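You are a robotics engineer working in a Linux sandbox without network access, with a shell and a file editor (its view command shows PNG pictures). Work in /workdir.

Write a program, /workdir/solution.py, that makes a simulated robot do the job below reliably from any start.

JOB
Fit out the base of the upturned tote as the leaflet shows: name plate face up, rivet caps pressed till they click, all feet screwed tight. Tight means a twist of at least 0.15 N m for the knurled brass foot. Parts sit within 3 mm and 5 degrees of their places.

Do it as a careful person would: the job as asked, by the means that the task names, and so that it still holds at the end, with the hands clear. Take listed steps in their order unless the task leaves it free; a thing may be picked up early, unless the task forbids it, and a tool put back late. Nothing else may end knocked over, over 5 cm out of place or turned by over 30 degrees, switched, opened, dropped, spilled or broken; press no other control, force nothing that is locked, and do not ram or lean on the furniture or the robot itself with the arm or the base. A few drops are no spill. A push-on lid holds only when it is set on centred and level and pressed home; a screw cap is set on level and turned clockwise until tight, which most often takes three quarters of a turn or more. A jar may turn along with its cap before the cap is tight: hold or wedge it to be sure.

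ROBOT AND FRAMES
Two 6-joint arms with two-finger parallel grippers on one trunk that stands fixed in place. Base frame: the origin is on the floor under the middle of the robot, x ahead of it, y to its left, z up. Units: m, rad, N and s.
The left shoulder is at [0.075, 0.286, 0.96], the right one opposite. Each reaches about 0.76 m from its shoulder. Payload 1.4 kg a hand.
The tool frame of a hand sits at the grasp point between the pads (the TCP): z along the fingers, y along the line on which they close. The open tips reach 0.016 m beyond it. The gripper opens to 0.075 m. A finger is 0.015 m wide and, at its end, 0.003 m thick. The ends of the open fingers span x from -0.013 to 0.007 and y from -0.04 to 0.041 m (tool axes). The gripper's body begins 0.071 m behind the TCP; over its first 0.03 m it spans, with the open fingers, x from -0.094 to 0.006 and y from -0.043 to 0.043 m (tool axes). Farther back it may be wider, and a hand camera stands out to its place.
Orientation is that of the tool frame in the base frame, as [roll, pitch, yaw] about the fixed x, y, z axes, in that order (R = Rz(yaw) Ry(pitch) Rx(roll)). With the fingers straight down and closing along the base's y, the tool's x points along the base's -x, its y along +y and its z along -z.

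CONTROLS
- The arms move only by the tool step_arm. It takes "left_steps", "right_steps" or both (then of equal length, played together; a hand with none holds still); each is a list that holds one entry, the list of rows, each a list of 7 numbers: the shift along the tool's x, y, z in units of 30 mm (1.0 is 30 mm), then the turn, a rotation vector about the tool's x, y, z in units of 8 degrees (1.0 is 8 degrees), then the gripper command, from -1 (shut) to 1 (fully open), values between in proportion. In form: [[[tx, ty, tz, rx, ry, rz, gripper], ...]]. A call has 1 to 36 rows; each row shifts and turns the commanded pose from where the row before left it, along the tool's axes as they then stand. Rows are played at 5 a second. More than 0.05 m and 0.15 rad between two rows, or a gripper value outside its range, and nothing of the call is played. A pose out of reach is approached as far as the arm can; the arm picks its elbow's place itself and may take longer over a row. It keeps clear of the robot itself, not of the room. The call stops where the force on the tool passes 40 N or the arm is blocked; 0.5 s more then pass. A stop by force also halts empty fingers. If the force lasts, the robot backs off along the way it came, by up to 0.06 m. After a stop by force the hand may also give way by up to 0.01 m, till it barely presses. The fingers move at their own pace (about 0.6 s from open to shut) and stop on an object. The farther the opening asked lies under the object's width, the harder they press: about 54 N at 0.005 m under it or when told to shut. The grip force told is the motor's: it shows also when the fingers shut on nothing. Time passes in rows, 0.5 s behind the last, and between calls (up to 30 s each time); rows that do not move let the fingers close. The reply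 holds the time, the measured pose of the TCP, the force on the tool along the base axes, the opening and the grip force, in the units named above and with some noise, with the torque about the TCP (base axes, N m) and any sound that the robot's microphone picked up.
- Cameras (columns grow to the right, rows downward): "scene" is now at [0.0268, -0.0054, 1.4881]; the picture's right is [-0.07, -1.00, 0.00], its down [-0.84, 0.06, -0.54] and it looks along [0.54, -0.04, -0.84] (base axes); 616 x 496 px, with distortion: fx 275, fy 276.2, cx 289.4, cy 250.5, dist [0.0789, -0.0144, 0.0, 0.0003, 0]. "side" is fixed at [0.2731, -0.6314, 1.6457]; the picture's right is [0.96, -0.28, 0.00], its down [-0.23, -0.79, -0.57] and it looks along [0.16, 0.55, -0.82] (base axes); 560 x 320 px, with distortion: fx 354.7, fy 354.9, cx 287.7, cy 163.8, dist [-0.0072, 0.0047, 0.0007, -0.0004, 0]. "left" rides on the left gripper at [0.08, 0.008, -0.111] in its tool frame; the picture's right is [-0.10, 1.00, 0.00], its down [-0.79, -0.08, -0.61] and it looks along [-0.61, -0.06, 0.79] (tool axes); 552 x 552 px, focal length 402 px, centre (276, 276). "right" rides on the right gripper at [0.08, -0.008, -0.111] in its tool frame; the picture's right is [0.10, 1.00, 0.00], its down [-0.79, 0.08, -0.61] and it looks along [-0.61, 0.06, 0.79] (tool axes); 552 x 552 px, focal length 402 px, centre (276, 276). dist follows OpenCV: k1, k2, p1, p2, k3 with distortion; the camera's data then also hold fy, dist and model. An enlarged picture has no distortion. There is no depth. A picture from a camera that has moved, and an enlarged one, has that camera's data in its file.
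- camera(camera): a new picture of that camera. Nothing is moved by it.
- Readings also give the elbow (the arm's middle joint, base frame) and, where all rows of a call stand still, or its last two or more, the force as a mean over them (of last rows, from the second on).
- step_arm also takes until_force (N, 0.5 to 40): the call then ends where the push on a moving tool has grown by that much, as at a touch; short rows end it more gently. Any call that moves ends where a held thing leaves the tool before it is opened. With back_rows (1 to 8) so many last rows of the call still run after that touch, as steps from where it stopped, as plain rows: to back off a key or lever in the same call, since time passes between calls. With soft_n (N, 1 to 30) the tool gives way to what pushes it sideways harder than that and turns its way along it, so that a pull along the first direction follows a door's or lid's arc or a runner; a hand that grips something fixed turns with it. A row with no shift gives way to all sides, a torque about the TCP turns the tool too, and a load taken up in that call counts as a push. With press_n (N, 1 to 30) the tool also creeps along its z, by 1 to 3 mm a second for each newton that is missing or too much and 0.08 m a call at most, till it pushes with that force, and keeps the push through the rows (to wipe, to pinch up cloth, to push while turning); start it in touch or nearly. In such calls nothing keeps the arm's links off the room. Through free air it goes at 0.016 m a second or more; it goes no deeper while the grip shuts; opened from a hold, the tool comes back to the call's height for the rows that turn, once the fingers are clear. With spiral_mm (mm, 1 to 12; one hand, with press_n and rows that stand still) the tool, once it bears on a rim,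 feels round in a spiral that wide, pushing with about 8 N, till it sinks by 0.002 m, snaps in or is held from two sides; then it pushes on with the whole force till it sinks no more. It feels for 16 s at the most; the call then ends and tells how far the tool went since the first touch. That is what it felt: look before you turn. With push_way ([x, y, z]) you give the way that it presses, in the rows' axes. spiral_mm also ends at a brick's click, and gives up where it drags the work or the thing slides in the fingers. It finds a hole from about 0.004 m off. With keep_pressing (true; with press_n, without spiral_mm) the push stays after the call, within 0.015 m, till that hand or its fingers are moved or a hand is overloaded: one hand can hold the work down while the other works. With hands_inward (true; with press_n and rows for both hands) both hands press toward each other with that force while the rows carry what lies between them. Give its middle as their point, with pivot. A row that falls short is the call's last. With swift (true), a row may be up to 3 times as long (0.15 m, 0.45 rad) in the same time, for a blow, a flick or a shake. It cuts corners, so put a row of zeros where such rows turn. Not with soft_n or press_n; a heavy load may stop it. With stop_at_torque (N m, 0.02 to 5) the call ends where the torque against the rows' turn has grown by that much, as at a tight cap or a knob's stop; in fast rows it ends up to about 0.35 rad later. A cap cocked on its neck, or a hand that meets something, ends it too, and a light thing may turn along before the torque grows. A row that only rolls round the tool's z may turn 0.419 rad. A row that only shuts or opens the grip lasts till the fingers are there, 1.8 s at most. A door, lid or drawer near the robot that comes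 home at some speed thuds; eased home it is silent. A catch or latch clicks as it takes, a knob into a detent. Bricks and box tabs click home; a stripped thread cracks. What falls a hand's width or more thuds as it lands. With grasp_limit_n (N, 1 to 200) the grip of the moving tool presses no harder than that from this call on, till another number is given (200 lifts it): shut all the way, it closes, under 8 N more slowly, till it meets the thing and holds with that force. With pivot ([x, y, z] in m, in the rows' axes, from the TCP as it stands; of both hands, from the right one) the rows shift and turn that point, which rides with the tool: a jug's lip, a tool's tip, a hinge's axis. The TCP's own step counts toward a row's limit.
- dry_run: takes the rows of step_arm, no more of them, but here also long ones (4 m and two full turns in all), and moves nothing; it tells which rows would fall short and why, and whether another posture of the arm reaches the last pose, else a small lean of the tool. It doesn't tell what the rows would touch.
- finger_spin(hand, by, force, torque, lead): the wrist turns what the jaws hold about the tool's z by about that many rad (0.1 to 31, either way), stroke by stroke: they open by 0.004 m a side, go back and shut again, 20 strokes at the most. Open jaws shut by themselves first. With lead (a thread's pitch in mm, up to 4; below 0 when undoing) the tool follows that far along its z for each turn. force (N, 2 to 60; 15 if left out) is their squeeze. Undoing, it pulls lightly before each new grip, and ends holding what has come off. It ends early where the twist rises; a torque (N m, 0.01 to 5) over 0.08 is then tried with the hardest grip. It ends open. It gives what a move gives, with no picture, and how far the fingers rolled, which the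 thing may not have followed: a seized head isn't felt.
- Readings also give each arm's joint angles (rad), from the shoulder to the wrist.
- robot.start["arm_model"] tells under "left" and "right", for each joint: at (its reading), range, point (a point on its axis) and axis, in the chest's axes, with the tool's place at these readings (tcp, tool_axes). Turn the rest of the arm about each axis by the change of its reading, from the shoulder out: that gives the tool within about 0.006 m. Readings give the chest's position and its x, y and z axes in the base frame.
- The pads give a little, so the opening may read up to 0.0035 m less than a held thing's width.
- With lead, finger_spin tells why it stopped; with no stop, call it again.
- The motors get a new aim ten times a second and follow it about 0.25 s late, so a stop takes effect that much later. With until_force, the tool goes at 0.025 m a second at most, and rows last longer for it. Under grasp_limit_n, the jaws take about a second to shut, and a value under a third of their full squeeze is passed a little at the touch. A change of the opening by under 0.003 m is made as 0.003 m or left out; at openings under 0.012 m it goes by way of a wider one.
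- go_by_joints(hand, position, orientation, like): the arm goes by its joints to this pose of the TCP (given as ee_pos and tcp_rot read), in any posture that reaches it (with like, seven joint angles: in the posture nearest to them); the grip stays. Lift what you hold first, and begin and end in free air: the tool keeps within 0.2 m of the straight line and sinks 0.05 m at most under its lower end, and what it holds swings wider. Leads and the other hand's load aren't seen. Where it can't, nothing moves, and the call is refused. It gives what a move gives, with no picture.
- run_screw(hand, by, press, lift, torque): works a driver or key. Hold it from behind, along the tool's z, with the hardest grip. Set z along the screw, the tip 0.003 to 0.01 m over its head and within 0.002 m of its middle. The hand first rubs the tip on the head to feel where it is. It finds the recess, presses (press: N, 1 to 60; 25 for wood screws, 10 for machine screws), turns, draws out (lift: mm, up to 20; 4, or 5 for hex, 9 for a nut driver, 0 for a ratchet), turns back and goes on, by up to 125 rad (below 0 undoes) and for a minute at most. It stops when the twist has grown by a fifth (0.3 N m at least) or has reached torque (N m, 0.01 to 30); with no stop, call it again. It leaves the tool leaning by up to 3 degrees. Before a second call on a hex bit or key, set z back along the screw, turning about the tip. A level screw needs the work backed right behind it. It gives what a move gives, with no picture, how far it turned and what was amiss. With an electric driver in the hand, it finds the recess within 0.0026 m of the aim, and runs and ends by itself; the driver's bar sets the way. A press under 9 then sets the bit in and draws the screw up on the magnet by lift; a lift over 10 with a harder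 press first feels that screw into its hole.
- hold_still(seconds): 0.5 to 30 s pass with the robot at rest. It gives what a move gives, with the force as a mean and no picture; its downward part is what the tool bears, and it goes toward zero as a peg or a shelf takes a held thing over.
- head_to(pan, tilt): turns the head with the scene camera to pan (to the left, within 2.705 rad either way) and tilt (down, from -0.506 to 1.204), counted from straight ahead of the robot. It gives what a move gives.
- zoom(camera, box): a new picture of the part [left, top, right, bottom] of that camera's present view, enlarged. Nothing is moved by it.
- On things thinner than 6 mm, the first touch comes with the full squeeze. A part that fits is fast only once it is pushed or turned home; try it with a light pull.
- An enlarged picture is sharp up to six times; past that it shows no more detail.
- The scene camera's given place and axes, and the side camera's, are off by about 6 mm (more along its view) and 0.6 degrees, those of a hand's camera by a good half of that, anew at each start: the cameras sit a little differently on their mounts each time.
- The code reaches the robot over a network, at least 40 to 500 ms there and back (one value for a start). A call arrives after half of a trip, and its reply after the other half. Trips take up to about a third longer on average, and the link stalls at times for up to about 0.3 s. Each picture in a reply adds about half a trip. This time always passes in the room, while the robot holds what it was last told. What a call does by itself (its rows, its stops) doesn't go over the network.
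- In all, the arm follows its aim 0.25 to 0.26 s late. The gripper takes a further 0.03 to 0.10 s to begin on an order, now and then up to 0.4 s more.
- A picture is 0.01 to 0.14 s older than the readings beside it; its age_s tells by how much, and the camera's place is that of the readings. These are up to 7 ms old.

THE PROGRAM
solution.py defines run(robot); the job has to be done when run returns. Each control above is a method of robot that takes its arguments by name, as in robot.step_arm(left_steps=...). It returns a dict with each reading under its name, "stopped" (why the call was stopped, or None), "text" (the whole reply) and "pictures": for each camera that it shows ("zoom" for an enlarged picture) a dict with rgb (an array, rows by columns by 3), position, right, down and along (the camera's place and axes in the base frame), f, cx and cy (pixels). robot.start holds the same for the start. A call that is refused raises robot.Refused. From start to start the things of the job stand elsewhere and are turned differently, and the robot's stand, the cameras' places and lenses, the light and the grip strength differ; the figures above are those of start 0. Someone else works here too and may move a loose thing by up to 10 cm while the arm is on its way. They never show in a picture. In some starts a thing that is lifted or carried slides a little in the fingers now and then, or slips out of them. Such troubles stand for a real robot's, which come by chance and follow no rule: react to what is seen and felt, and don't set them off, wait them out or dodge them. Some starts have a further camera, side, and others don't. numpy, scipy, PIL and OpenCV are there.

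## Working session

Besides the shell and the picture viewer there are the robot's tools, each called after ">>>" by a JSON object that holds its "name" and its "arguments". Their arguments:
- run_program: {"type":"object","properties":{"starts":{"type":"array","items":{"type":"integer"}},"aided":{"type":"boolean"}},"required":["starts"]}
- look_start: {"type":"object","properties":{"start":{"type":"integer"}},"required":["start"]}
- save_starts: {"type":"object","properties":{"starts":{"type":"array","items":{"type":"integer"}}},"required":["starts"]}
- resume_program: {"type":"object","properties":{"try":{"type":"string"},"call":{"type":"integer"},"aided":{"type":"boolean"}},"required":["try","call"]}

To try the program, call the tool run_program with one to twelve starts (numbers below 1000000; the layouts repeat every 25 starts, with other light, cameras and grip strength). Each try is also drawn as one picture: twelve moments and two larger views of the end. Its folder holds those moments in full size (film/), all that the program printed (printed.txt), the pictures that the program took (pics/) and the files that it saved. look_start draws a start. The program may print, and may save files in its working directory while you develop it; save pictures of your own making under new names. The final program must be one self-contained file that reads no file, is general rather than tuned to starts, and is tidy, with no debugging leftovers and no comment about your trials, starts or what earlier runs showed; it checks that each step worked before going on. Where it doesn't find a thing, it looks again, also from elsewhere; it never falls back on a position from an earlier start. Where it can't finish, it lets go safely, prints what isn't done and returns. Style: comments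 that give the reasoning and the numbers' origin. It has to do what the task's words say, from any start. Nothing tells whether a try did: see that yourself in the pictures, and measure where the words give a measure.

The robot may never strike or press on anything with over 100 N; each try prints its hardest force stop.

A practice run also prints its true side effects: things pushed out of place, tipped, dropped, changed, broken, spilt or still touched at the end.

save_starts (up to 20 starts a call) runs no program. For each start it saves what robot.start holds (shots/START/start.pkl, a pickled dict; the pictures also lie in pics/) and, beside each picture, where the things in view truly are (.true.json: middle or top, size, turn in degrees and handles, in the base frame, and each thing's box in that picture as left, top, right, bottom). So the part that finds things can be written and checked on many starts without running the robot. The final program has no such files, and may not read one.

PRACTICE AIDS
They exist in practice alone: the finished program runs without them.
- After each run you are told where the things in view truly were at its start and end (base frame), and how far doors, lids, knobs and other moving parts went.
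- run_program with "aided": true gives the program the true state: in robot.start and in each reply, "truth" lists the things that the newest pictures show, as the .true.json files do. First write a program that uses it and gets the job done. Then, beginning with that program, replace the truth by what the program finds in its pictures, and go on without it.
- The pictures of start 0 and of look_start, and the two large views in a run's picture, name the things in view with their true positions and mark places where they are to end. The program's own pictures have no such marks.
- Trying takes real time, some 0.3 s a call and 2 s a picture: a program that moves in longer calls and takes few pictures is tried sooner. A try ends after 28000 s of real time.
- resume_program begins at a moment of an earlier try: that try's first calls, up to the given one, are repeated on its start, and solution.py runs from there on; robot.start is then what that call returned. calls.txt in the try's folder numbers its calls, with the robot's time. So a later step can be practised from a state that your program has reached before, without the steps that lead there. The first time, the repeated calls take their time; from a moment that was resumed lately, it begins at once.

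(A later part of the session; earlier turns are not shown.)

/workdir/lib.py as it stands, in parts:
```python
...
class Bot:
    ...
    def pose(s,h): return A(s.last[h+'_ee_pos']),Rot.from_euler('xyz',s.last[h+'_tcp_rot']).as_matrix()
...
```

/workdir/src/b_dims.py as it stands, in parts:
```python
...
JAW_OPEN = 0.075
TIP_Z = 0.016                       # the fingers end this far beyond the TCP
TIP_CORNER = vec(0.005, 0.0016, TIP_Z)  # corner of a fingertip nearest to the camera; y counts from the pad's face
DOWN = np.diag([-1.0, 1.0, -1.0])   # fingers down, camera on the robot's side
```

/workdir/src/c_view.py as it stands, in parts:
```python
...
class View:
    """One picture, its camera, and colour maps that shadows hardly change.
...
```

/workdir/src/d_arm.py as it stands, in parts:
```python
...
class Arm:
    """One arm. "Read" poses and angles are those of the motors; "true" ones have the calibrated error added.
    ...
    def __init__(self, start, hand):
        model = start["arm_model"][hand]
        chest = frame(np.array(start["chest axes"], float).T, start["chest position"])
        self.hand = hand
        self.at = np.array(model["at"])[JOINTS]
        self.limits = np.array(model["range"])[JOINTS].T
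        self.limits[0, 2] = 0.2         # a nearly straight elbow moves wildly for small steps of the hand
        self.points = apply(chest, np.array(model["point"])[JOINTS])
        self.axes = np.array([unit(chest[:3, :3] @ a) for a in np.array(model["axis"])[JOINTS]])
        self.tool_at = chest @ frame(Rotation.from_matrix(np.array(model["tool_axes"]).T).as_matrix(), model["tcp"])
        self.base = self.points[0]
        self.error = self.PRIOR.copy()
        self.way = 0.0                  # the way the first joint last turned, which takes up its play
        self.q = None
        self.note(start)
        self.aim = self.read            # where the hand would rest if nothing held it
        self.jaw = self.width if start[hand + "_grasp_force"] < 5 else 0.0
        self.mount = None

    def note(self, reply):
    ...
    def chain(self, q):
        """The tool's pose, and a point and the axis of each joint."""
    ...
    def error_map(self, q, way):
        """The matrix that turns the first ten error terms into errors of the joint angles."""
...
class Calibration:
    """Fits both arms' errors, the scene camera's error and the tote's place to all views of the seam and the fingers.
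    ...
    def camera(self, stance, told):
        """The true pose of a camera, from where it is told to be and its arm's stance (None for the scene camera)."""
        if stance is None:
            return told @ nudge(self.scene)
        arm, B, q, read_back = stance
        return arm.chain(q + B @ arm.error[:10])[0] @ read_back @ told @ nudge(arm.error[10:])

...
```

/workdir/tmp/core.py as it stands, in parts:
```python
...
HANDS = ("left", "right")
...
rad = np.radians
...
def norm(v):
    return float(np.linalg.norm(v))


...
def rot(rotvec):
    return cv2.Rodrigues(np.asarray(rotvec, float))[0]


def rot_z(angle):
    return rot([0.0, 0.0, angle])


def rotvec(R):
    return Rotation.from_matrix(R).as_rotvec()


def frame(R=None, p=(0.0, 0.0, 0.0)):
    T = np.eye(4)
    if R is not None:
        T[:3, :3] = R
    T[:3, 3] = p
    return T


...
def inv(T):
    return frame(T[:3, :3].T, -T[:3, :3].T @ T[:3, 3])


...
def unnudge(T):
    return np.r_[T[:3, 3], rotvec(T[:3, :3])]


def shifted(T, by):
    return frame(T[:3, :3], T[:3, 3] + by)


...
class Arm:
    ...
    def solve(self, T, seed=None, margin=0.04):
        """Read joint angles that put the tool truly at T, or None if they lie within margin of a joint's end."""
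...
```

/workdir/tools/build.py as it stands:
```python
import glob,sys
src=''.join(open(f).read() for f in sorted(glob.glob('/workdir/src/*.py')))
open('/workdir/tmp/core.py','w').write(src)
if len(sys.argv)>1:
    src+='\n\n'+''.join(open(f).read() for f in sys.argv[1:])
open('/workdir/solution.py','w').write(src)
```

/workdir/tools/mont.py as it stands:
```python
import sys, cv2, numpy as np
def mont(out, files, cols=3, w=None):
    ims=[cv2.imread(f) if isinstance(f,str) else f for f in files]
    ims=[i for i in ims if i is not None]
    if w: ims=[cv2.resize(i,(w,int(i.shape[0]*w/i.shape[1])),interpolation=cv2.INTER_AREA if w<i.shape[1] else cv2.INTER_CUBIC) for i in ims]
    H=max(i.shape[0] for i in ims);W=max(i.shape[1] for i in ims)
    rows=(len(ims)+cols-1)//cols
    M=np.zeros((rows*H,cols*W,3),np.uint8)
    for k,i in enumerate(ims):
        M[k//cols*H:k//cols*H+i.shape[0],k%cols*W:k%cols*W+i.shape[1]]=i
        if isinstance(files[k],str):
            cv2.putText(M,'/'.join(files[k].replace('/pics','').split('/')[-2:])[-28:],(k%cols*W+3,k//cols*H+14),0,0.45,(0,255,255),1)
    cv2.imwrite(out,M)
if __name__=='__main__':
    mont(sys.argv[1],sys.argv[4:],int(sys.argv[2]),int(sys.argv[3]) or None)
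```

```bash
cd /workdir; cat runs/005_start5/printed.txt | cut -c1-260 | head -60; python3 - <<'E'
import pickle
d=pickle.load(open('shots/5/start.pkl','rb'))
print(d['text'][:1500] if 'text' in d else d.keys())
print(d['arm_model']['right'])
p=d['pictures']['right']; print({k:v for k,v in p.items() if k!='rgb'})
E
```

```text
touch 6.6 [0.3173, -0.2128, 0.8904] [3.14, 0.002, -2.794] F [1.5, -0.9, 0.3] T [0.01, -0.01, 0.03] w 0.0302 0.1 ["stopped in row 7 (right hand): the force on the tool changed by as much as was asked; the commanded pose now lies on the row's line, as far along 
 7.3 [0.316, -0.213, 0.8908] [-3.14, -0.004, -2.794] F [-2.1, -1.3, -0.5] T [0.03, -0.03, 0.03] w 0.0302 0.0 []
shut 8.8 [0.3159, -0.2126, 0.8908] [3.14, -0.004, -2.796] F [-0.6, -0.5, 0.7] T [-0.18, -0.03, 0.01] w 0.0052 51.1 []
drag 10.1 [0.3155, -0.212, 0.8907] [-3.138, 0.007, -2.8] F [3.6, 1.9, 1.0] T [-0.16, 0.12, -0.02] w 0.0052 51.4 []
drag 11.3 [0.3146, -0.2119, 0.8904] [-3.133, 0.025, -2.801] F [3.7, 0.1, 0.5] T [-0.06, 0.18, -0.07] w 0.0052 51.1 []
drag 12.5 [0.3136, -0.2122, 0.8903] [-3.128, 0.047, -2.8] F [4.7, 0.2, -0.6] T [0.02, 0.25, -0.03] w 0.0052 51.3 []
drag 13.6 [0.3131, -0.2123, 0.8901] [-3.124, 0.063, -2.8] F [8.7, -0.5, 0.7] T [-0.03, 0.77, -0.03] w 0.0052 51.1 []
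drag 14.8 [0.3127, -0.2122, 0.8899] [-3.119, 0.078, -2.799] F [9.8, -1.5, -0.4] T [0.12, 0.92, -0.06] w 0.0052 50.8 []
drag 16.0 [0.3121, -0.2121, 0.8899] [-3.114, 0.099, -2.8] F [11.2, -2.7, -0.2] T [0.29, 0.79, -0.05] w 0.0052 51.3 []
drag 17.2 [0.3095, -0.2128, 0.8896] [-3.11, 0.113, -2.815] F [10.9, -2.6, -1.7] T [0.46, 0.78, -0.16] w 0.0055 51.3 []
drag 18.4 [0.3059, -0.2135, 0.89] [-3.103, 0.122, -2.834] F [10.7, -5.2, -2.6] T [0.61, 0.57, -0.28] w 0.0055 50.8 []
drag 19.5 [0.3018, -0.2137, 0.8909] [-3.098, 0.135, -2.843] F [10.4, -3.6, -3.3] T [0.63, 0.43, -0.36] w 0.0055 50.5 []
drag 20.7 [0.2979, -0.2138, 0.8916] [-3.095, 0.14, -2.847] F [10.4, -4.4, -6.4] T [0.58, 0.23, -0.37] w 0.0055 51.0 []
drag 21.9 [0.2936, -0.2138, 0.8921] [-3.088, 0.146, -2.841] F [10.7, -3.9, -6.8] T [0.45, 0.18, -0.27] w 0.0055 50.9 []
drag 23.0 [0.2885, -0.2137, 0.8921] [-3.082, 0.148, -2.829] F [11.9, -4.6, -5.8] T [0.56, 0.24, -0.18] w 0.0055 51.2 []
[([0.385, -0.19, 0.82], 170.0, 1)]
drag 24.5 [0.287, -0.2105, 0.8949] [-3.059, 0.147, -2.819] F [7.5, -8.6, -3.8] T [0.62, 0.17, -0.15] w 0.0055 50.9 []
drag 25.9 [0.2855, -0.2063, 0.898] [-3.033, 0.141, -2.815] F [8.7, -9.8, -3.6] T [0.56, 0.2, -0.16] w 0.0055 51.1 []
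drag 27.3 [0.2851, -0.2023, 0.9008] [-3.009, 0.135, -2.814] F [8.6, -11.0, -0.4] T [0.65, 0.17, -0.15] w 0.0055 50.9 []
drag 28.6 [0.2844, -0.1987, 0.9037] [-2.985, 0.127, -2.813] F [9.3, -13.6, 1.3] T [0.62, 0.25, -0.22] w 0.0055 50.8 []
[([0.381, -0.188, 0.827], 167.0, 7)]
lift 29.7 [0.2845, -0.1984, 0.9041] [-2.984, 0.124, -2.815] F [8.9, -13.4, -2.3] T [0.35, 0.22, -0.23] w 0.0055 51.3 []
lift 30.8 [0.2849, -0.1966, 0.9055] [-2.985, 0.122, -2.81] F [4.1, -14.0, -4.0] T [0.21, -0.08, -0.1] w 0.0055 50.9 []
lift 31.8 [0.2817, -0.192, 0.9053] [-3.007, 0.113, -2.81] F [5.0, -4.8, -10.3] T [-0.07, -0.17, -0.03] w 0.0055 51.0 []
lift 32.8 [0.2712, -0.1724, 0.8983] [-3.098, 0.08, -2.8] F [4.8, 0.4, -15.7] T [-0.05, -0.21, 0.03] w 0.0052 50.7 []
lift 33.7 [0.2713, -0.1726, 0.899] [-3.098, 0.077, -2.799] F [0.1, -1.5, -18.4] T [-0.09, 0.02, 0.03] w 0.0052 51.0 []
lift 34.7 [0.2699, -0.1736, 0.9022] [-3.097, 0.068, -2.794] F [2.8, 0.1, -16.7] T [-0.12, -0.07, -0.03] w 0.0052 50.9 []
[([0.365, -0.169, 0.825], 158.0, 3)]
lower 37.8 [0.2662, -0.175, 0.8955] [-3.095, 0.059, -2.792] F [6.2, 0.1, -5.0] T [0.12, 0.05, 0.0] w 0.0052 51.3 []
[([0.363, -0.17, 0.82], 158.0, 2)]
time: 0.0
left_ee_pos: [0.3023, 0.2984, 1.0231]
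left_tcp_rot: [-3.136, -0.021, 3.133]
left_wrist_force: [0.2, 0.0, 0.2]
left_torque: [0.02, 0.05, 0.01]
left_width: 0.0751
left_grasp_force: 0.1
left_joint angles: [0.003, 0.084, 0.0, 1.571, 1.508, 1.566, -0.005]
left_elbow: [0.102, 0.2999, 1.223]
right_ee_pos: [0.277, -0.2794, 1.0239]
right_tcp_rot: [3.136, -0.002, -3.14]
right_wrist_force: [-0.4, 0.1, -0.1]
right_torque: [-0.03, -0.01, -0.01]
right_width: 0.0751
right_grasp_force: 0.0
right_joint angles: [0.075, -0.026, 0.0, 1.677, 1.492, 1.564, 0.073]
right_elbow: [0.0731, -0.2989, 1.224]
chest position: [0.0001, 0.0001, 0.96]
chest axes: [[1.0, 0.0, 0.0], [0.0, 1.0, 0.0], [0.0, 0.0, 1.0]]
head pan, tilt: [-0.168, 1.087]
{'at': [0.0747, -0.02583, 0.0, 1.67674, 1.49191, 1.56469, 0.07365], 'range': [[-2.58309, 3.01942], [-1.53589, 2.05949], [0.0, 0.0], [0.03491, 3.05433], [-1.53589, 1.53589], [0.03491, 3.10669], [-2.05949, 2.05949]], 'point': [[0.06, -0.3, -0.0409], [0.0799, -0.2985, 0.0], [0.0799, -0.2985, 0.0], [0.0731, -0.299, 0.2639], [0.3214, -0.2804, 0.3041], [0.3607, -0.2775, 0.2301], [0.3213, -0.2802, 0.1948]], 'axis': [[0.0, 0.0, 1.0], [-0.0746, 0.9972, 0.0], [0.0, 0.0, 0.0], [-0.0746, 0.9972, 0.0], [-0.0746, 0.9972, 0.0], [-0.9972, -0.0746, 0.0012], [-0.0017, 0.0061, -1.0]], 'slides': [False, False, False, False, False, False, False], 'tcp': [0.2771, -0.2795, 0.0639], 'tool_axes': [[-1.0, -0.0009, 0.0017], [-0.0009, 1.0, 0.0061], [-0.0017, 0.0061, -1.0]]}
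{'position': array([ 0.1978, -0.2877,  1.1357]), 'right': array([-0.0998,  0.995 ,  0.0067]), 'down': array([0.7877, 0.0749, 0.6115]), 'along': array([ 0.6079,  0.0664, -0.7912]), 'f': 401.8, 'cx': 276.0, 'cy': 276.0, 'age_s': 0.03}
```

```bash
cd /workdir; sed -i 's/TIP_CORNER = vec(0.005, 0.0016, TIP_Z) /TIP_CORNER = vec(0.007, 0.0016, 0.0115) /' src/b_dims.py; grep -n TIP_CORNER src/b_dims.py
cat > src/e_rig.py <<'E'


# ---------------------------------------------------------------------------------------------------------------
# The robot's controls
# ---------------------------------------------------------------------------------------------------------------
class Rig:
    """Thin layer over the robot: keeps the arms' readings, turns poses into rows, and gives calibrated views."""

    def __init__(self, robot):
        self.robot = robot
        self.arms = {hand: Arm(robot.start, hand) for hand in HANDS}
        self.calibration = Calibration(self.arms)
        self.reply = robot.start

    def call(self, control, **arguments):
        self.reply = getattr(self.robot, control)(**arguments)
        for arm in self.arms.values():
            if arm.hand + "_ee_pos" in self.reply:
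                arm.note(self.reply)
        return self.reply

    def play(self, arm, path, jaws=None, **options):
        """Steps the commanded pose as the path steps from its first pose. Returns why it stopped, or None."""
        rows = []
        for i in range(1, len(path)):
            step = unnudge(inv(path[i - 1]) @ path[i])
            arm.jaw = arm.jaw if jaws is None else jaws[i - 1]
            rows.append([*map(float, step[:3] / 0.03), *map(float, step[3:] / rad(8)), 2 * float(arm.jaw) / JAW_OPEN - 1])
        for i in range(0, len(rows), 36):
            stopped = self.call("step_arm", **{arm.hand + "_steps": [rows[i:i + 36]]}, **options)["stopped"]
            if stopped:
                return stopped
        return None

    def look(self, camera, box=None):
        if box is None:
            view = View(self.robot.camera(camera=camera)["pictures"][camera])
        else:
            view = View(self.robot.zoom(camera=camera, box=[int(b) for b in box])["pictures"]["zoom"])
        view.stance = None
        if camera in self.arms:
            arm = self.arms[camera]
            if arm.mount is None:
                arm.mount = inv(arm.read) @ view.told
            view.stance = (arm, arm.error_map(arm.q, arm.way), arm.q, inv(arm.chain(arm.q)[0]))
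        view.T = self.calibration.camera(view.stance, view.told)
        return view


def line(A, B, step=0.03, turn=0.12):
    """Poses from A to B, both included, with the TCP on a straight line."""
    shift, spin = B[:3, 3] - A[:3, 3], rotvec(A[:3, :3].T @ B[:3, :3])
    n = max(1, int(np.ceil(max(norm(shift) / step, norm(spin) / turn) - 1e-9)))
    return [frame(A[:3, :3] @ rot(spin * i / n), A[:3, 3] + shift * i / n) for i in range(n + 1)]
E
mkdir -p dev; cat > dev/db.py <<'E'
import pickle
np.set_printoptions(precision=4,suppress=True,linewidth=200)
def run(robot):
    rig=Rig(robot); a=rig.arms['right']; log=[]
    rng=np.random.default_rng(0)
    def go(T):
        for i in range(2): rig.play(a,line(a.read,T))
    for p,lean,roll in [((0.36,-0.2,0.93),0,0),((0.60,-0.1,0.93),35,0.3)]:
        az=np.arctan2(p[1]+0.3,p[0]-0.06)
        T=frame(rot_z(az+roll)@rot([0,-rad(lean),0])@DOWN,p)
        go(shifted(T,[0,0,0.03])); go(T)
        aim=a.read.copy()
        log.append(('new',aim.copy(),a.read.copy(),a.q.copy()))
        for k in range(60):
            s=[0.0005,0.001,0.002,0.004][rng.integers(4)]
            d=rng.normal(size=6)*np.r_[[s]*3,[s*2]*3]-0.15*np.r_[aim[:3,3]-p,rotvec(aim[:3,:3]@T[:3,:3].T)]
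            new=frame(rot(d[3:])@aim[:3,:3],aim[:3,3]+d[:3])
            rig.play(a,[aim,new]); aim=new
            log.append(('step',aim.copy(),a.read.copy(),a.q.copy(),a.force.copy()))
            if k%10==5:
                rig.call('hold_still',seconds=2); log.append(('hold',aim.copy(),a.read.copy(),a.q.copy(),a.force.copy()))
        print(rig.reply['text'])
    pickle.dump(log,open('log.pkl','wb'))
E
python3 tools/build.py dev/db.py
```

```text
20:TIP_CORNER = vec(0.007, 0.0016, 0.0115)  # corner of a fingertip nearest to the camera; y counts from the pad's face
```

>>> {"name": "run_program", "arguments": {"starts": [5,6], "aided": true}}

```text
start 5: the program crashed; ended at 0 s after 1 calls; force stops 0; side effects: none; picture: runs/008_start5/film.png
truly, at the start (base frame, m): upturned tote bag middle [0.404, -0.175, 0.818], turned 178.0 degrees; leather runner middle [0.407, 0.172, 0.759], turned -91.0 degrees; leather runner middle [0.473, 0.171, 0.759], turned -91.0 degrees; brass name plate middle [0.458, -0.329, 0.758], turned -91.0 degrees; rivet cap middle [0.314, -0.414, 0.754], turned -35.0 degrees; rivet cap middle [0.464, -0.429, 0.754], turned 8.0 degrees; knurled brass foot middle [0.304, 0.047, 0.757], turned 173.0 degrees; knurled brass foot middle [0.553, 0.015, 0.752], turned 167.0 degrees; knurled brass foot middle [0.24, -0.13, 0.757], turned 177.0 degrees; knurled brass foot middle [0.27, -0.287, 0.757], turned -133.0 degrees; tote job board middle [0.389, -0.082, 0.748], turned -91.0 degrees
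truly, at the end (base frame, m): upturned tote bag middle [0.404, -0.175, 0.818], turned 178.0 degrees; leather runner middle [0.407, 0.172, 0.759], turned -91.0 degrees; leather runner middle [0.473, 0.171, 0.759], turned -91.0 degrees; brass name plate middle [0.458, -0.329, 0.758], turned -91.0 degrees; rivet cap middle [0.314, -0.414, 0.754], turned -35.0 degrees; rivet cap middle [0.464, -0.429, 0.754], turned 8.0 degrees; knurled brass foot middle [0.304, 0.047, 0.757], turned 173.0 degrees; knurled brass foot middle [0.553, 0.015, 0.752], turned 167.0 degrees; knurled brass foot middle [0.24, -0.13, 0.757], turned 177.0 degrees; knurled brass foot middle [0.27, -0.287, 0.757], turned -133.0 degrees; tote job board middle [0.389, -0.082, 0.748], turned -91.0 degrees
Traceback (most recent call last):
  File "solution.py", line 516, in run
    go(shifted(T,[0,0,0.03])); go(T)
    ~~^^^^^^^^^^^^^^^^^^^^^^^
  File "solution.py", line 512, in go
    for i in range(2): rig.play(a,line(a.read,T))
                       ~~~~~~~~^^^^^^^^^^^^^^^^^^
  File "solution.py", line 479, in play
    stopped = self.call("step_arm", **{arm.hand + "_steps": [rows[i:i + 36]]}, **options)["stopped"]
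              ~~~~~~~~~^^^^^^^^^^^^^^^^^^^^^^^^^^^^^^^^^^^^^^^^^^^^^^^^^^^^^^^^^^^^^^^^^^
  File "solution.py", line 465, in call
    self.reply = getattr(self.robot, control)(**arguments)
                 ~~~~~~~~~~~~~~~~~~~~~~~~~~~~^^^^^^^^^^^^^
Refused: 1.0026666666666668 is not a number from -1 to 1

start 6: the program crashed; ended at 0 s after 1 calls; force stops 0; side effects: none; picture: runs/008_start6/film.png
truly, at the start (base frame, m): upturned tote bag middle [0.422, -0.066, 0.818], turned -95.0 degrees; leather runner middle [0.438, 0.208, 0.759], turned -95.0 degrees; leather runner middle [0.504, 0.203, 0.759], turned -95.0 degrees; brass name plate middle [0.458, -0.295, 0.758], turned -95.0 degrees; rivet cap middle [0.277, -0.255, 0.754], turned 58.0 degrees; rivet cap middle [0.373, -0.359, 0.754], turned 152.0 degrees; knurled brass foot middle [0.3, 0.144, 0.757], turned -100.0 degrees; knurled brass foot middle [0.293, 0.272, 0.757], turned 9.0 degrees; knurled brass foot middle [0.549, -0.019, 0.757], turned 49.0 degrees; knurled brass foot middle [0.288, -0.364, 0.757], turned -153.0 degrees; tote job board middle [0.404, -0.045, 0.748], turned -95.0 degrees
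truly, at the end (base frame, m): upturned tote bag middle [0.422, -0.066, 0.818], turned -95.0 degrees; leather runner middle [0.438, 0.208, 0.759], turned -95.0 degrees; leather runner middle [0.504, 0.203, 0.759], turned -95.0 degrees; brass name plate middle [0.458, -0.295, 0.758], turned -95.0 degrees; rivet cap middle [0.277, -0.255, 0.754], turned 58.0 degrees; rivet cap middle [0.373, -0.359, 0.754], turned 152.0 degrees; knurled brass foot middle [0.3, 0.144, 0.757], turned -100.0 degrees; knurled brass foot middle [0.293, 0.272, 0.757], turned 9.0 degrees; knurled brass foot middle [0.549, -0.019, 0.757], turned 49.0 degrees; knurled brass foot middle [0.288, -0.364, 0.757], turned -153.0 degrees; tote job board middle [0.404, -0.045, 0.748], turned -95.0 degrees
Traceback (most recent call last):
  File "solution.py", line 516, in run
    go(shifted(T,[0,0,0.03])); go(T)
    ~~^^^^^^^^^^^^^^^^^^^^^^^
  File "solution.py", line 512, in go
    for i in range(2): rig.play(a,line(a.read,T))
                       ~~~~~~~~^^^^^^^^^^^^^^^^^^
  File "solution.py", line 479, in play
    stopped = self.call("step_arm", **{arm.hand + "_steps": [rows[i:i + 36]]}, **options)["stopped"]
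              ~~~~~~~~~^^^^^^^^^^^^^^^^^^^^^^^^^^^^^^^^^^^^^^^^^^^^^^^^^^^^^^^^^^^^^^^^^^
  File "solution.py", line 465, in call
    self.reply = getattr(self.robot, control)(**arguments)
                 ~~~~~~~~~~~~~~~~~~~~~~~~~~~~^^^^^^^^^^^^^
Refused: 1.0026666666666668 is not a number from -1 to 1
```

```bash
cd /workdir; sed -i 's/self.jaw = self.width if start/self.jaw = min(self.width, JAW_OPEN) if start/' src/d_arm.py; python3 tools/build.py dev/db.py
```

```text
(no output)
```

>>> {"name": "run_program", "arguments": {"starts": [5,3], "aided": true}}

```text
start 5: the program ran to its end; ended at 134 s after 140 calls; force stops 0; side effects: none; picture: runs/009_start5/film.png
truly, at the start (base frame, m): upturned tote bag middle [0.404, -0.175, 0.818], turned 178.0 degrees; leather runner middle [0.407, 0.172, 0.759], turned -91.0 degrees; leather runner middle [0.473, 0.171, 0.759], turned -91.0 degrees; brass name plate middle [0.458, -0.329, 0.758], turned -91.0 degrees; rivet cap middle [0.314, -0.414, 0.754], turned -35.0 degrees; rivet cap middle [0.464, -0.429, 0.754], turned 8.0 degrees; knurled brass foot middle [0.304, 0.047, 0.757], turned 173.0 degrees; knurled brass foot middle [0.553, 0.015, 0.752], turned 167.0 degrees; knurled brass foot middle [0.24, -0.13, 0.757], turned 177.0 degrees; knurled brass foot middle [0.27, -0.287, 0.757], turned -133.0 degrees; tote job board middle [0.389, -0.082, 0.748], turned -91.0 degrees
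truly, at the end (base frame, m): upturned tote bag middle [0.404, -0.175, 0.818], turned 178.0 degrees; leather runner middle [0.407, 0.172, 0.759], turned -91.0 degrees; leather runner middle [0.473, 0.171, 0.759], turned -91.0 degrees; brass name plate middle [0.458, -0.329, 0.758], turned -91.0 degrees; rivet cap middle [0.314, -0.414, 0.754], turned -35.0 degrees; rivet cap middle [0.464, -0.429, 0.754], turned 8.0 degrees; knurled brass foot middle [0.304, 0.047, 0.757], turned 173.0 degrees; knurled brass foot middle [0.553, 0.015, 0.752], turned 167.0 degrees; knurled brass foot middle [0.24, -0.13, 0.757], turned 177.0 degrees; knurled brass foot middle [0.27, -0.287, 0.757], turned -133.0 degrees; tote leaflet middle [0.747, -0.055, 0.873], turned -90.0 degrees; tote job board middle [0.389, -0.082, 0.748], turned -91.0 degrees
time: 66.4
left_ee_pos: [0.3023, 0.2983, 1.0231]
left_tcp_rot: [-3.136, -0.021, 3.133]
left_wrist_force: [0.2, -0.3, 0.4]
left_torque: [-0.05, -0.02, 0.01]
left_width: 0.0751
left_grasp_force: 0.0
left_joint angles: [0.005, 0.084, 0.0, 1.571, 1.508, 1.566, -0.005]
left_elbow: [0.102, 0.2999, 1.223]
right_ee_pos: [0.3539, -0.2011, 0.925]
right_tcp_rot: [-3.126, -0.002, -2.814]
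right_wrist_force: [2.3, 0.7, 0.7]
right_torque: [-0.01, 0.04, -0.02]
right_width: 0.0751
right_grasp_force: 0.2
right_joint angles: [0.332, 0.332, 0.0, 1.656, 1.155, 1.587, 0.003]
right_elbow: [0.1598, -0.2649, 1.2101]
right joints allow a turn about the tool's z of: [2.094, -2.094]
chest position: [0.0001, 0.0001, 0.96]
chest axes: [[1.0, 0.0, 0.0], [0.0, 1.0, 0.0], [0.0, 0.0, 1.0]]
head pan, tilt: [-0.168, 1.087]
time: 133.9
left_ee_pos: [0.3023, 0.2984, 1.0231]
left_tcp_rot: [-3.136, -0.021, 3.133]
left_wrist_force: [-0.1, -1.1, 0.3]
left_torque: [-0.02, -0.01, 0.0]
left_width: 0.0751
left_grasp_force: 0.0
left_joint angles: [0.005, 0.084, 0.0, 1.571, 1.508, 1.566, -0.005]
left_elbow: [0.102, 0.2999, 1.223]
right_ee_pos: [0.6014, -0.1082, 0.9323]
right_tcp_rot: [3.142, 0.62, -2.48]
right_wrist_force: [-1.4, -0.3, -1.1]
right_torque: [0.0, -0.03, -0.05]
right_width: 0.0751
right_grasp_force: 0.1
right_joint angles: [0.304, 0.892, 0.0, 0.805, 0.855, 1.367, -0.295]
right_elbow: [0.2749, -0.233, 1.1258]
right joints allow a turn about the tool's z of: [2.443, -1.745]
chest position: [0.0001, 0.0001, 0.96]
chest axes: [[1.0, 0.0, 0.0], [0.0, 1.0, 0.0], [0.0, 0.0, 1.0]]
head pan, tilt: [-0.168, 1.087]

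start 3: the program ran to its end; ended at 179 s after 140 calls; force stops 0; side effects: none; picture: runs/009_start3/film.png
truly, at the start (base frame, m): upturned tote bag middle [0.495, -0.02, 0.818], turned -90.0 degrees; leather runner middle [0.487, 0.255, 0.759], turned -90.0 degrees; leather runner middle [0.553, 0.255, 0.759], turned -90.0 degrees; brass name plate middle [0.55, -0.245, 0.758], turned -90.0 degrees; rivet cap middle [0.356, -0.127, 0.754], turned 13.0 degrees; rivet cap middle [0.533, -0.307, 0.754], turned -165.0 degrees; knurled brass foot middle [0.369, 0.101, 0.757], turned 141.0 degrees; knurled brass foot middle [0.641, 0.024, 0.748], turned 110.0 degrees; knurled brass foot middle [0.457, -0.32, 0.757], turned 70.0 degrees; knurled brass foot middle [0.611, -0.103, 0.757], turned 162.0 degrees; tote job board middle [0.475, 0.0, 0.748], turned -90.0 degrees
truly, at the end (base frame, m): upturned tote bag middle [0.495, -0.02, 0.818], turned -90.0 degrees; leather runner middle [0.487, 0.255, 0.759], turned -90.0 degrees; leather runner middle [0.553, 0.255, 0.759], turned -90.0 degrees; brass name plate middle [0.55, -0.245, 0.758], turned -90.0 degrees; rivet cap middle [0.356, -0.127, 0.754], turned 13.0 degrees; rivet cap middle [0.533, -0.307, 0.754], turned -165.0 degrees; knurled brass foot middle [0.369, 0.101, 0.757], turned 141.0 degrees; knurled brass foot middle [0.641, 0.024, 0.748], turned 110.0 degrees; knurled brass foot middle [0.457, -0.32, 0.757], turned 70.0 degrees; knurled brass foot middle [0.611, -0.103, 0.757], turned 162.0 degrees; tote job board middle [0.475, 0.0, 0.748], turned -90.0 degrees; tote leaflet middle [0.809, 0.102, 0.873], turned -88.0 degrees
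time: 89.4
left_ee_pos: [0.2588, 0.09, 1.0232]
left_tcp_rot: [3.138, 0.004, 3.14]
left_wrist_force: [-0.1, 0.3, -0.2]
left_torque: [-0.03, 0.0, 0.0]
left_width: 0.075
left_grasp_force: 0.1
left_joint angles: [0.716, 0.201, 0.0, 1.431, 1.51, 1.576, 0.714]
left_elbow: [0.1152, 0.252, 1.2189]
right_ee_pos: [0.353, -0.2001, 0.9217]
right_tcp_rot: [-3.129, -0.007, -2.821]
right_wrist_force: [4.9, 1.5, 0.9]
right_torque: [0.0, 0.01, -0.05]
right_width: 0.075
right_grasp_force: 0.0
right_joint angles: [0.333, 0.337, 0.0, 1.663, 1.148, 1.583, 0.012]
right_elbow: [0.161, -0.2649, 1.209]
right joints allow a turn about the tool's z of: [2.094, -2.094]
chest position: [0.0001, -0.0001, 0.96]
chest axes: [[1.0, 0.0, 0.0], [0.0, 1.0, 0.0], [0.0, 0.0, 1.0]]
head pan, tilt: [0.082, 1.009]
time: 178.7
left_ee_pos: [0.2587, 0.09, 1.0232]
left_tcp_rot: [3.138, 0.004, 3.14]
left_wrist_force: [-0.5, 0.8, 0.7]
left_torque: [-0.02, -0.02, 0.02]
left_width: 0.075
left_grasp_force: 0.0
left_joint angles: [0.716, 0.201, 0.0, 1.431, 1.51, 1.576, 0.714]
left_elbow: [0.1152, 0.252, 1.2189]
right_ee_pos: [0.6032, -0.1071, 0.933]
right_tcp_rot: [3.139, 0.62, -2.478]
right_wrist_force: [10.5, 3.3, 1.4]
right_torque: [-0.05, 0.06, -0.01]
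right_width: 0.075
right_grasp_force: 0.1
right_joint angles: [0.304, 0.908, 0.0, 0.771, 0.873, 1.363, -0.297]
right_elbow: [0.278, -0.232, 1.1221]
right joints allow a turn about the tool's z of: [2.443, -1.745]
chest position: [0.0001, -0.0001, 0.96]
chest axes: [[1.0, 0.0, 0.0], [0.0, 1.0, 0.0], [0.0, 0.0, 1.0]]
head pan, tilt: [0.082, 1.009]
```

```bash
cd /workdir; cat > tmp/db1.py <<'E'
import sys,pickle; sys.path.insert(0,'/workdir/tmp')
from core import *
np.set_printoptions(precision=2,suppress=True,linewidth=200)
for run in ['5','3']:
    st=pickle.load(open(f'shots/{run}/start.pkl','rb'))
    a=Arm(st,'right'); a.error[:]=0
    L=pickle.load(open(f'runs/009_start{run}/log.pkl','rb'))
    segs=[]
    for l in L:
        if l[0]=='new': segs.append([])
        segs[-1].append((l[0],a.solve(l[1],l[3],-1),a.solve(l[2],l[3],-1),l[3],l[2],l[1]))
    for s in segs:
        A=np.array([x[1] for x in s]); Q=np.array([x[2] for x in s]); QR=np.array([x[3] for x in s])
        print('ik-vs-read mrad',(Q-QR).mean(0)*1e3,(Q-QR).std(0)*1e3)
        hold=[i for i,x in enumerate(s) if x[0]=='hold']
        print('hold creep',np.abs(Q[hold]-Q[np.array(hold)-1]).mean(0)*1e3)
        out=[]
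        for j in range(6):
            def sim(x):
                d,c=x[:2]; q=Q[0,j]; r=[]
                for i in range(1,len(A)):
                    g=A[i,j]+c
                    r.append(np.clip(Q[i-1,j],g-d,g+d)-Q[i,j])
                return np.array(r)*1e3
            best=min((least_squares(sim,[d,c],x_scale=1e-3) for d in(0.001,0.003,0.006) for c in(-0.002,0.002)),key=lambda r:r.cost)
            out.append([*(best.x*1e3),np.std(best.fun),np.std(np.diff(Q[:,j]))*1e3])
        print(np.array(out).T)
    if run=='3':
        print(np.c_[(A-A[0])[:30],(Q-Q[0])[:30]][:,[0,6,1,7,2,8,3,9,4,10,5,11]]*1e3)
E
python3 tmp/db1.py
```

```text
ik-vs-read mrad [ 0.09 -0.65  0.84 -0.28 -0.03 -0.14] [0.66 1.02 1.18 1.03 0.58 1.02]
hold creep [0.46 0.65 1.1  0.98 0.5  0.81]
[[ 2.5   7.02  5.    4.34  3.92  2.45]
 [ 2.3  -5.9   4.2  -0.41  1.03 -1.05]
 [ 1.54  1.87  3.08  2.36  1.78  2.22]
 [ 5.    8.32 15.04 10.44  3.7   6.18]]
ik-vs-read mrad [ 0.01 -0.84  1.49 -0.67 -0.14 -0.31] [0.65 1.3  2.6  1.89 0.9  0.8 ]
hold creep [0.37 0.95 2.18 1.62 0.87 0.62]
[[ 1.53  6.81  5.74  3.79  4.26  3.77]
 [ 0.08 -4.94  4.18  1.95  2.92  3.55]
 [ 1.47  3.93  8.77  6.11  2.23  1.72]
 [ 3.19 11.16 29.94 17.63  4.82  4.38]]
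ik-vs-read mrad [ 0.06 -0.6   0.66 -0.02 -0.14  0.56] [0.59 0.91 1.11 0.94 0.62 0.98]
hold creep [1.08 1.06 0.67 1.28 0.83 0.43]
[[ 2.41  5.84  4.82  3.84  3.32  2.68]
 [ 1.32  4.14  4.25 -3.21 -2.36  3.43]
 [ 1.96  1.82  2.54  2.26  1.66  1.65]
 [ 4.68  8.49 14.97 10.15  4.4   5.27]]
ik-vs-read mrad [-0.05 -1.86  3.01 -1.17  0.22  0.11] [0.67 1.48 2.9  2.06 1.01 0.78]
hold creep [0.8  1.2  2.63 2.17 0.86 0.31]
[[  2.52   7.04   5.32   4.03   3.64   4.72]
 [ -1.25   4.64 -16.15   8.36  -0.93  -2.85]
 [  1.9    3.55   8.71   5.89   1.85   1.66]
 [  3.27  10.77  30.74  17.88   5.65   4.34]]
[[  0.     0.     0.     0.     0.     0.     0.     0.     0.     0.     0.     0.  ]
 [ -2.7   -2.6  -13.89 -13.4   35.98  35.57 -20.28 -21.61 -11.49  -8.9  -10.44  -9.59]
 [ -0.17   1.01 -15.66 -10.14  36.57  14.83 -18.55  -1.87  -6.14  -9.35  -4.51  -8.72]
 [  3.98   0.9  -31.94 -13.3   76.49  38.16 -46.16 -17.17  -5.93  -7.85   1.62  -8.13]
 [ 11.48   6.49 -19.85 -20.57  54.25  59.71 -34.38 -38.37   9.8    8.12   1.02  -3.85]
 [ 11.     6.34  -9.46 -13.74  33.34  24.66 -21.68 -15.27   9.82   7.45   0.76  -4.61]
 [ 18.74  13.6   -0.06  -3.18  17.11   4.8  -14.29  -6.94  15.5   10.94   2.72   0.68]
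 [ 18.74  13.33  -0.06  -5.45  17.11   8.54 -14.29 -10.33  15.5   10.23   2.72   0.83]
 [  9.55   8.86  24.44  16.49 -36.5  -35.34  14.89   9.43   6.34   6.57  -5.44  -5.62]
 [ 15.18  12.23  13.51  17.63 -17.35 -26.79   9.77   7.18   8.45   6.59  -2.55  -4.34]
 [ 13.73  11.12  22.21  18.8  -36.02 -33.76  19.46  15.12   8.32   6.53  -1.91  -5.67]
 [ 12.37  10.33  18.58  19.59 -31.38 -38.84  15.8   19.54   6.28   6.09   2.17  -6.34]
 [ 12.35  13.46  11.71  15.96 -17.14 -33.56   6.17  14.65   7.73  10.04   5.52   0.93]
 [ 16.37   8.89  -2.71  10.79   2.77 -20.27  -3.59   8.69  10.54   6.31  10.52   1.69]
 [  9.69   8.52  -5.03   3.79  10.71  -1.91  -4.72   1.71   6.51   5.83   5.74   1.38]
 [  9.12  12.56  11.69   4.46 -19.94 -16.07  13.54   9.79  11.92   9.82   1.03  -0.02]
 [ 13.69  11.35  -8.08   2.94  28.59  16.12 -18.29  -6.14  24.51  17.41   2.53   1.95]
 [ 10.36   7.78  11.5    6.77  -1.97  -6.76  -6.99  -2.71  21.56  16.39   4.09  -0.52]
 [ 10.36   9.53  11.68   5.84  -2.27  -5.75  -6.85  -5.27  21.53  17.62   4.11  -0.25]
 [  9.79   9.65   5.99   6.97   4.71  -8.61  -7.28  -3.55  19.7   17.69   2.89  -0.14]
 [  6.63   8.72   5.18   5.9    6.54  -6.63  -8.49  -4.63  15.36  18.28   2.03   0.76]
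 [  2.65   5.07   7.82   7.41   3.57 -10.39 -10.18  -1.26  12.43  14.33  -0.14  -2.42]
 [  0.98   4.7    7.78   6.24  -0.8   -9.74  -7.81  -1.25   9.5   16.04  -0.07  -2.63]
 [ -5.36  -5.5  -25.4  -16.13  64.62  55.52 -42.42 -37.51  -6.48  -2.75 -14.97 -12.22]
 [ -4.53  -3.92 -19.4  -16.88  49.27  49.85 -32.25 -34.88  -5.3   -0.83 -11.73 -10.18]
 [ -3.7   -1.2  -16.24 -15.08  46.24  35.17 -33.23 -28.34  -2.87  -0.95  -8.08 -10.76]
 [ -1.51  -3.14 -10.34  -6.78  23.28   2.47 -13.96  -4.76   0.07  -1.67   0.14  -5.68]
 [  3.3    0.23  -6.21  -5.07  17.21   0.69 -18.21  -8.25  -2.4   -0.39   4.61  -4.66]
 [ -1.21  -3.15 -13.79  -3.97  31.99   2.62 -29.12 -10.94  -2.86  -1.56  -4.49  -5.04]
 [ -1.21  -1.72 -13.79  -6.63  31.99   7.18 -29.12 -14.47  -2.86   0.32  -4.49  -4.37]]
```

```bash
cd /workdir; cat > tmp/db2.py <<'E'
import sys,pickle; sys.path.insert(0,'/workdir/tmp')
from core import *
np.set_printoptions(precision=1,suppress=True,linewidth=220)
for run in ['3']:
    L=pickle.load(open(f'runs/009_start{run}/log.pkl','rb'))
    T0=L[0][1]; q0=L[0][3]
    f=lambda T:np.r_[T[:3,3]-T0[:3,3],rotvec(T[:3,:3]@T0[:3,:3].T)]*1e3
    for l in L[:40]:
        print(l[0][0],' '.join('%6.1f'%x for x in f(l[1])),'|',' '.join('%6.1f'%x for x in f(l[2])-f(l[1])),'|',' '.join('%4.0f'%x for x in (l[3]-q0)*1e3),'|',l[4] if len(l)>4 else '')
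E
python3 tmp/db2.py
```

```text
n    0.0    0.0    0.0    0.0    0.0    0.0 |    0.0    0.0    0.0    0.0    0.0    0.0 |    0    0    0    0    0    0 | 
s   -0.5    2.7    0.4   -4.1    3.0   10.5 |   -0.7   -0.5   -1.2    1.8    3.7   -4.5 |    7    7   -4    3    0    0 | [-0.8 -0.5  0.2]
s    1.5    1.0   -2.3   -5.7    2.8   -0.4 |   -0.8    0.5   -0.0    4.4    1.0   -1.6 |    4    9   -4   -4    0    5 | [1.8 0.7 0.7]
s   -1.2   -0.5   -3.1   -5.9    4.1    3.9 |    0.2    2.4   -1.5    3.0    4.4   -0.9 |    5    9    7   -9    0    3 | [ 2.5  0.5 -0.1]
s   -1.1    0.3   -3.0   -4.4    4.5    3.4 |    0.2    0.8   -1.8    1.6    4.1   -3.4 |    4   11    7   -9    0    2 | [1.1 0.2 1. ]
s   -1.8   -0.1   -2.4   -5.6    3.4    2.6 |    0.8    1.3   -2.3    2.7    5.1   -0.6 |    4    9    7   -7    0    2 | [ 0.2 -0.4  0.4]
s    0.6    0.9   -0.6   -9.7    2.0    8.5 |   -1.4    0.7   -2.2   -0.4    6.3   -5.4 |    7   11   -2    1    7    3 | [-4.  -2.1 -0.2]
h    0.6    0.9   -0.6   -9.7    2.0    8.5 |   -1.0    0.3   -2.1    2.1    5.0   -7.5 |    5   11   -2    0    5    3 | [-1.7 -0.5 -0.6]
s   -2.0    3.9    2.1   -4.9    2.8    6.0 |   -0.2   -0.8   -4.4   -4.3    8.9   -5.0 |   12   11   -4    5    5   10 | [-2.9  0.3 -0.3]
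s   -0.2    5.4    3.6   -1.3    3.2    2.7 |   -1.2   -0.8   -3.1   -1.5    5.4   -1.7 |   14    9  -14   12    0   12 | [2.9 0.7 0. ]
s    2.5   -0.5    4.6    2.6    8.3   -7.1 |   -1.1    0.9   -2.1   -1.7   -0.7    1.1 |   -3   11  -23   19   -4    3 | [1.7 1.1 0.8]
s   -0.5   -2.0   -0.8   16.3    3.2   -3.4 |   -0.8    1.1   -3.2   -2.8   10.7   -4.7 |  -10    5   10   -7  -18   -3 | [3.1 2.2 0.9]
s    5.9    3.6    1.8   -3.5    3.3    2.6 |   -1.4   -0.1   -1.3    5.6    0.6   -3.6 |    4   25  -35   14   -4    3 | [-6.4 -2.8 -1.8]
s    7.0    2.0    5.1   -8.1    0.2    6.0 |   -0.7    0.7   -0.7    5.5    1.1   -5.0 |    2   26  -54   29    1    0 | [-5.4 -1.6 -2.2]
s   14.0    2.5    1.8   -9.7   -8.4   -5.2 |   -3.1    0.4   -1.6    2.4   11.3    1.2 |    0   49  -68   24    5    3 | [-3.  -0.8 -1.1]
s   14.4    4.6    6.6  -14.1    6.4   -6.6 |   -1.8    0.1   -2.1    4.3    0.9    1.6 |    4   59 -100   48    7    9 | [-3.3  0.1 -0.2]
s   12.1    3.6    5.7  -10.7    5.7   -6.1 |    0.8   -0.1   -0.9    3.2    1.3   -2.8 |   -2   59 -100   50    5    9 | [2.1 1.8 0.1]
s    4.9   -2.4    6.8   -0.9    3.7  -13.8 |   -0.9    1.5   -3.6   -5.3    9.0   -2.2 |   -7   26  -45   34    1    7 | [3.9 2.3 1.2]
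h    4.9   -2.4    6.8   -0.9    3.7  -13.8 |   -1.1    1.4   -3.7   -5.9   10.9   -2.2 |   -7   26  -45   34    1    9 | [2.3 1.2 0.5]
s    1.6   -3.4    7.0   -9.6    4.7  -14.0 |   -1.9    2.0   -2.7    0.5   10.2    1.1 |   -3   12  -30   34    3    9 | [-5.2 -1.9 -1.1]
s    1.5   -2.8    6.1   -6.5    2.5   -9.1 |   -0.3    1.4   -2.1   -0.7    6.7   -3.9 |   -5   11  -28   28    3    7 | [3.9 1.3 1.6]
s    3.0    0.0    6.7   -1.9    2.6  -13.4 |   -1.0    1.3   -1.4    1.8    4.8    0.4 |   -2   12  -37   31   -2   12 | [-5.6 -2.5 -1.5]
s    2.5   -0.3    5.0   -1.1    1.7  -12.4 |   -0.1    1.3   -0.7   -0.4    3.1   -2.6 |   -2   12  -33   24   -2   12 | [ 1.2 -0.5  0.8]
s    2.3    0.1    4.8   -0.8    2.6   -9.1 |   -0.4    0.8   -1.0   -1.4    4.1   -4.9 |   -2   12  -31   24   -2   12 | [ 2.1 -0.1  1.5]
s    4.2   -4.6    6.5    0.9    3.9   -6.2 |   -1.8    2.5   -2.6   -1.3    4.3    0.2 |   -9   12  -31   26   -2   -3 | [-0.6  1.1 -0.8]
s    4.9   -5.2   -2.1    0.1   -3.0    3.4 |   -0.9    1.7   -0.3    1.0    3.4   -2.4 |  -14   14   -9   -4   -2  -14 | [-3.3 -0.6 -0.2]
s    4.0   -4.3   -2.3   -0.2   -2.5    1.4 |   -0.9    1.1   -0.9    1.0    3.8   -0.4 |  -12   12   -5   -7   -2  -14 | [0.8 0.6 0.9]
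s    3.3   -4.7   -4.4    1.1   -2.6    0.2 |   -0.9    1.1   -1.3   -0.6    8.1    1.8 |  -12   12    7  -16   -2  -14 | [1.2 1.9 0.8]
s    2.7   -3.0   -3.8    1.3   -3.6    1.8 |   -1.0    0.9   -1.9   -0.5    8.1    3.2 |   -7   12    7  -14   -2  -12 | [5.1 0.2 0.9]
h    2.7   -3.0   -3.8    1.3   -3.6    1.8 |   -1.0    0.4   -2.0   -0.8    9.1    1.2 |   -9   12    7  -14   -2  -12 | [0.8 0.  0.2]
s    4.5   -2.4   -1.4    2.8   -0.6    0.9 |   -1.5    0.3   -2.8   -2.0    5.1    2.0 |   -9   14   -2   -9   -2  -12 | [-1.8 -1.8 -0.6]
s    2.3   -0.9   -3.2    2.1   -0.8   -1.3 |    0.4    0.4   -1.2   -1.8    3.0   -2.7 |   -5   14   -2  -11   -2   -2 | [ 0.6 -0.9  0. ]
s    1.2   -2.4   -0.7   -1.8   10.5    1.8 |   -1.1    0.9   -3.3   -0.7    3.4   -2.8 |   -5   14   -2    1   -2   -5 | [-4.4 -1.  -0.7]
s    0.8   -2.9   -1.3   -0.2    8.9    1.2 |   -0.2    1.0   -2.7   -1.7    3.1   -3.3 |   -7   14   -2    0   -2   -5 | [-0.1  0.2  0.4]
s   -1.9   -3.5   -2.1    2.4    5.0   -1.4 |   -0.0    1.4   -3.0   -0.6   12.4   -0.7 |   -7   11   10   -4   -7   -5 | [ 3.3 -0.1  0.5]
s   -8.0    0.0    1.4   -1.5    5.6  -11.5 |    0.1   -0.4   -3.0    2.7    7.4   -1.5 |    2  -14   30   -2   -7   14 | [-3.2 -1.9 -1.1]
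s   -4.0    0.4    5.8   -4.2    7.2  -10.5 |   -1.4    0.2   -1.1    6.4    3.0   -2.5 |    2  -14    0   21   -6   14 | [-5.  -2.7 -3. ]
s   -2.3    0.4    3.7   -6.9   18.4   -9.2 |   -1.2    0.7   -1.1    5.0    0.9   -1.8 |    2    5  -14   28   -6   14 | [-5.3 -1.7 -1.7]
s   -4.5    3.2    1.1    5.2   23.8   -8.9 |    0.5   -0.4    0.5   -0.8   -4.5   -4.2 |    4    5  -11   21  -11   16 | [ 1.  -0.7  1.5]
s   -4.3    1.8    0.2    1.7   22.7   -4.4 |    0.1   -0.5   -0.0   -0.1    2.0   -6.7 |    2    7   -7   21  -11   12 | [-3.7 -1.6 -0.2]
```

```bash
cd /workdir; python3 - <<'E'
import pickle,sys,cv2
sys.path.insert(0,'tools')
from mont import mont
L=pickle.load(open('runs/004_start5/log.pkl','rb'))
for i,l in enumerate(L): print(i,l['cam'],l['box'],l['tag'],l['pic']['rgb'].shape,l['pic']['f'])
mont('tmp/a.png',[l['pic']['rgb'][...,::-1].copy() for l in L[-16:]],4,330)
E
```

```text
0 scene None  (496, 616, 3) 296.1
1 scene [np.float64(259.08942385395625), np.float64(156.6761059819118), np.float64(399.08942385395625), np.float64(276.6761059819118)]  (500, 616, 3) 1249.1
2 right None  (552, 552, 3) 401.8
3 right None  (552, 552, 3) 401.8
4 right None  (552, 552, 3) 401.8
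5 right None  (552, 552, 3) 401.8
6 right None  (552, 552, 3) 401.8
7 right None  (552, 552, 3) 401.8
8 right None  (552, 552, 3) 401.8
9 right None  (552, 552, 3) 401.8
10 right None  (552, 552, 3) 401.8
11 right [200, 200, 360, 360]  (552, 552, 3) 1386.3
12 right [200, 200, 360, 360]  (552, 552, 3) 1386.3
13 right None  (552, 552, 3) 401.8
14 right [196, 200, 356, 360]  (552, 552, 3) 1386.3
15 right None  (552, 552, 3) 401.8
16 right [196, 200, 356, 360]  (552, 552, 3) 1386.3
17 right None  (552, 552, 3) 401.8
18 right [196, 200, 356, 360]  (552, 552, 3) 1386.3
19 right None  (552, 552, 3) 401.8
20 right [196, 200, 356, 360]  (552, 552, 3) 1386.3
21 left None  (552, 552, 3) 401.8
22 left None  (552, 552, 3) 401.8
23 left None  (552, 552, 3) 401.8
24 left [196, 200, 356, 360]  (552, 552, 3) 1386.3
```

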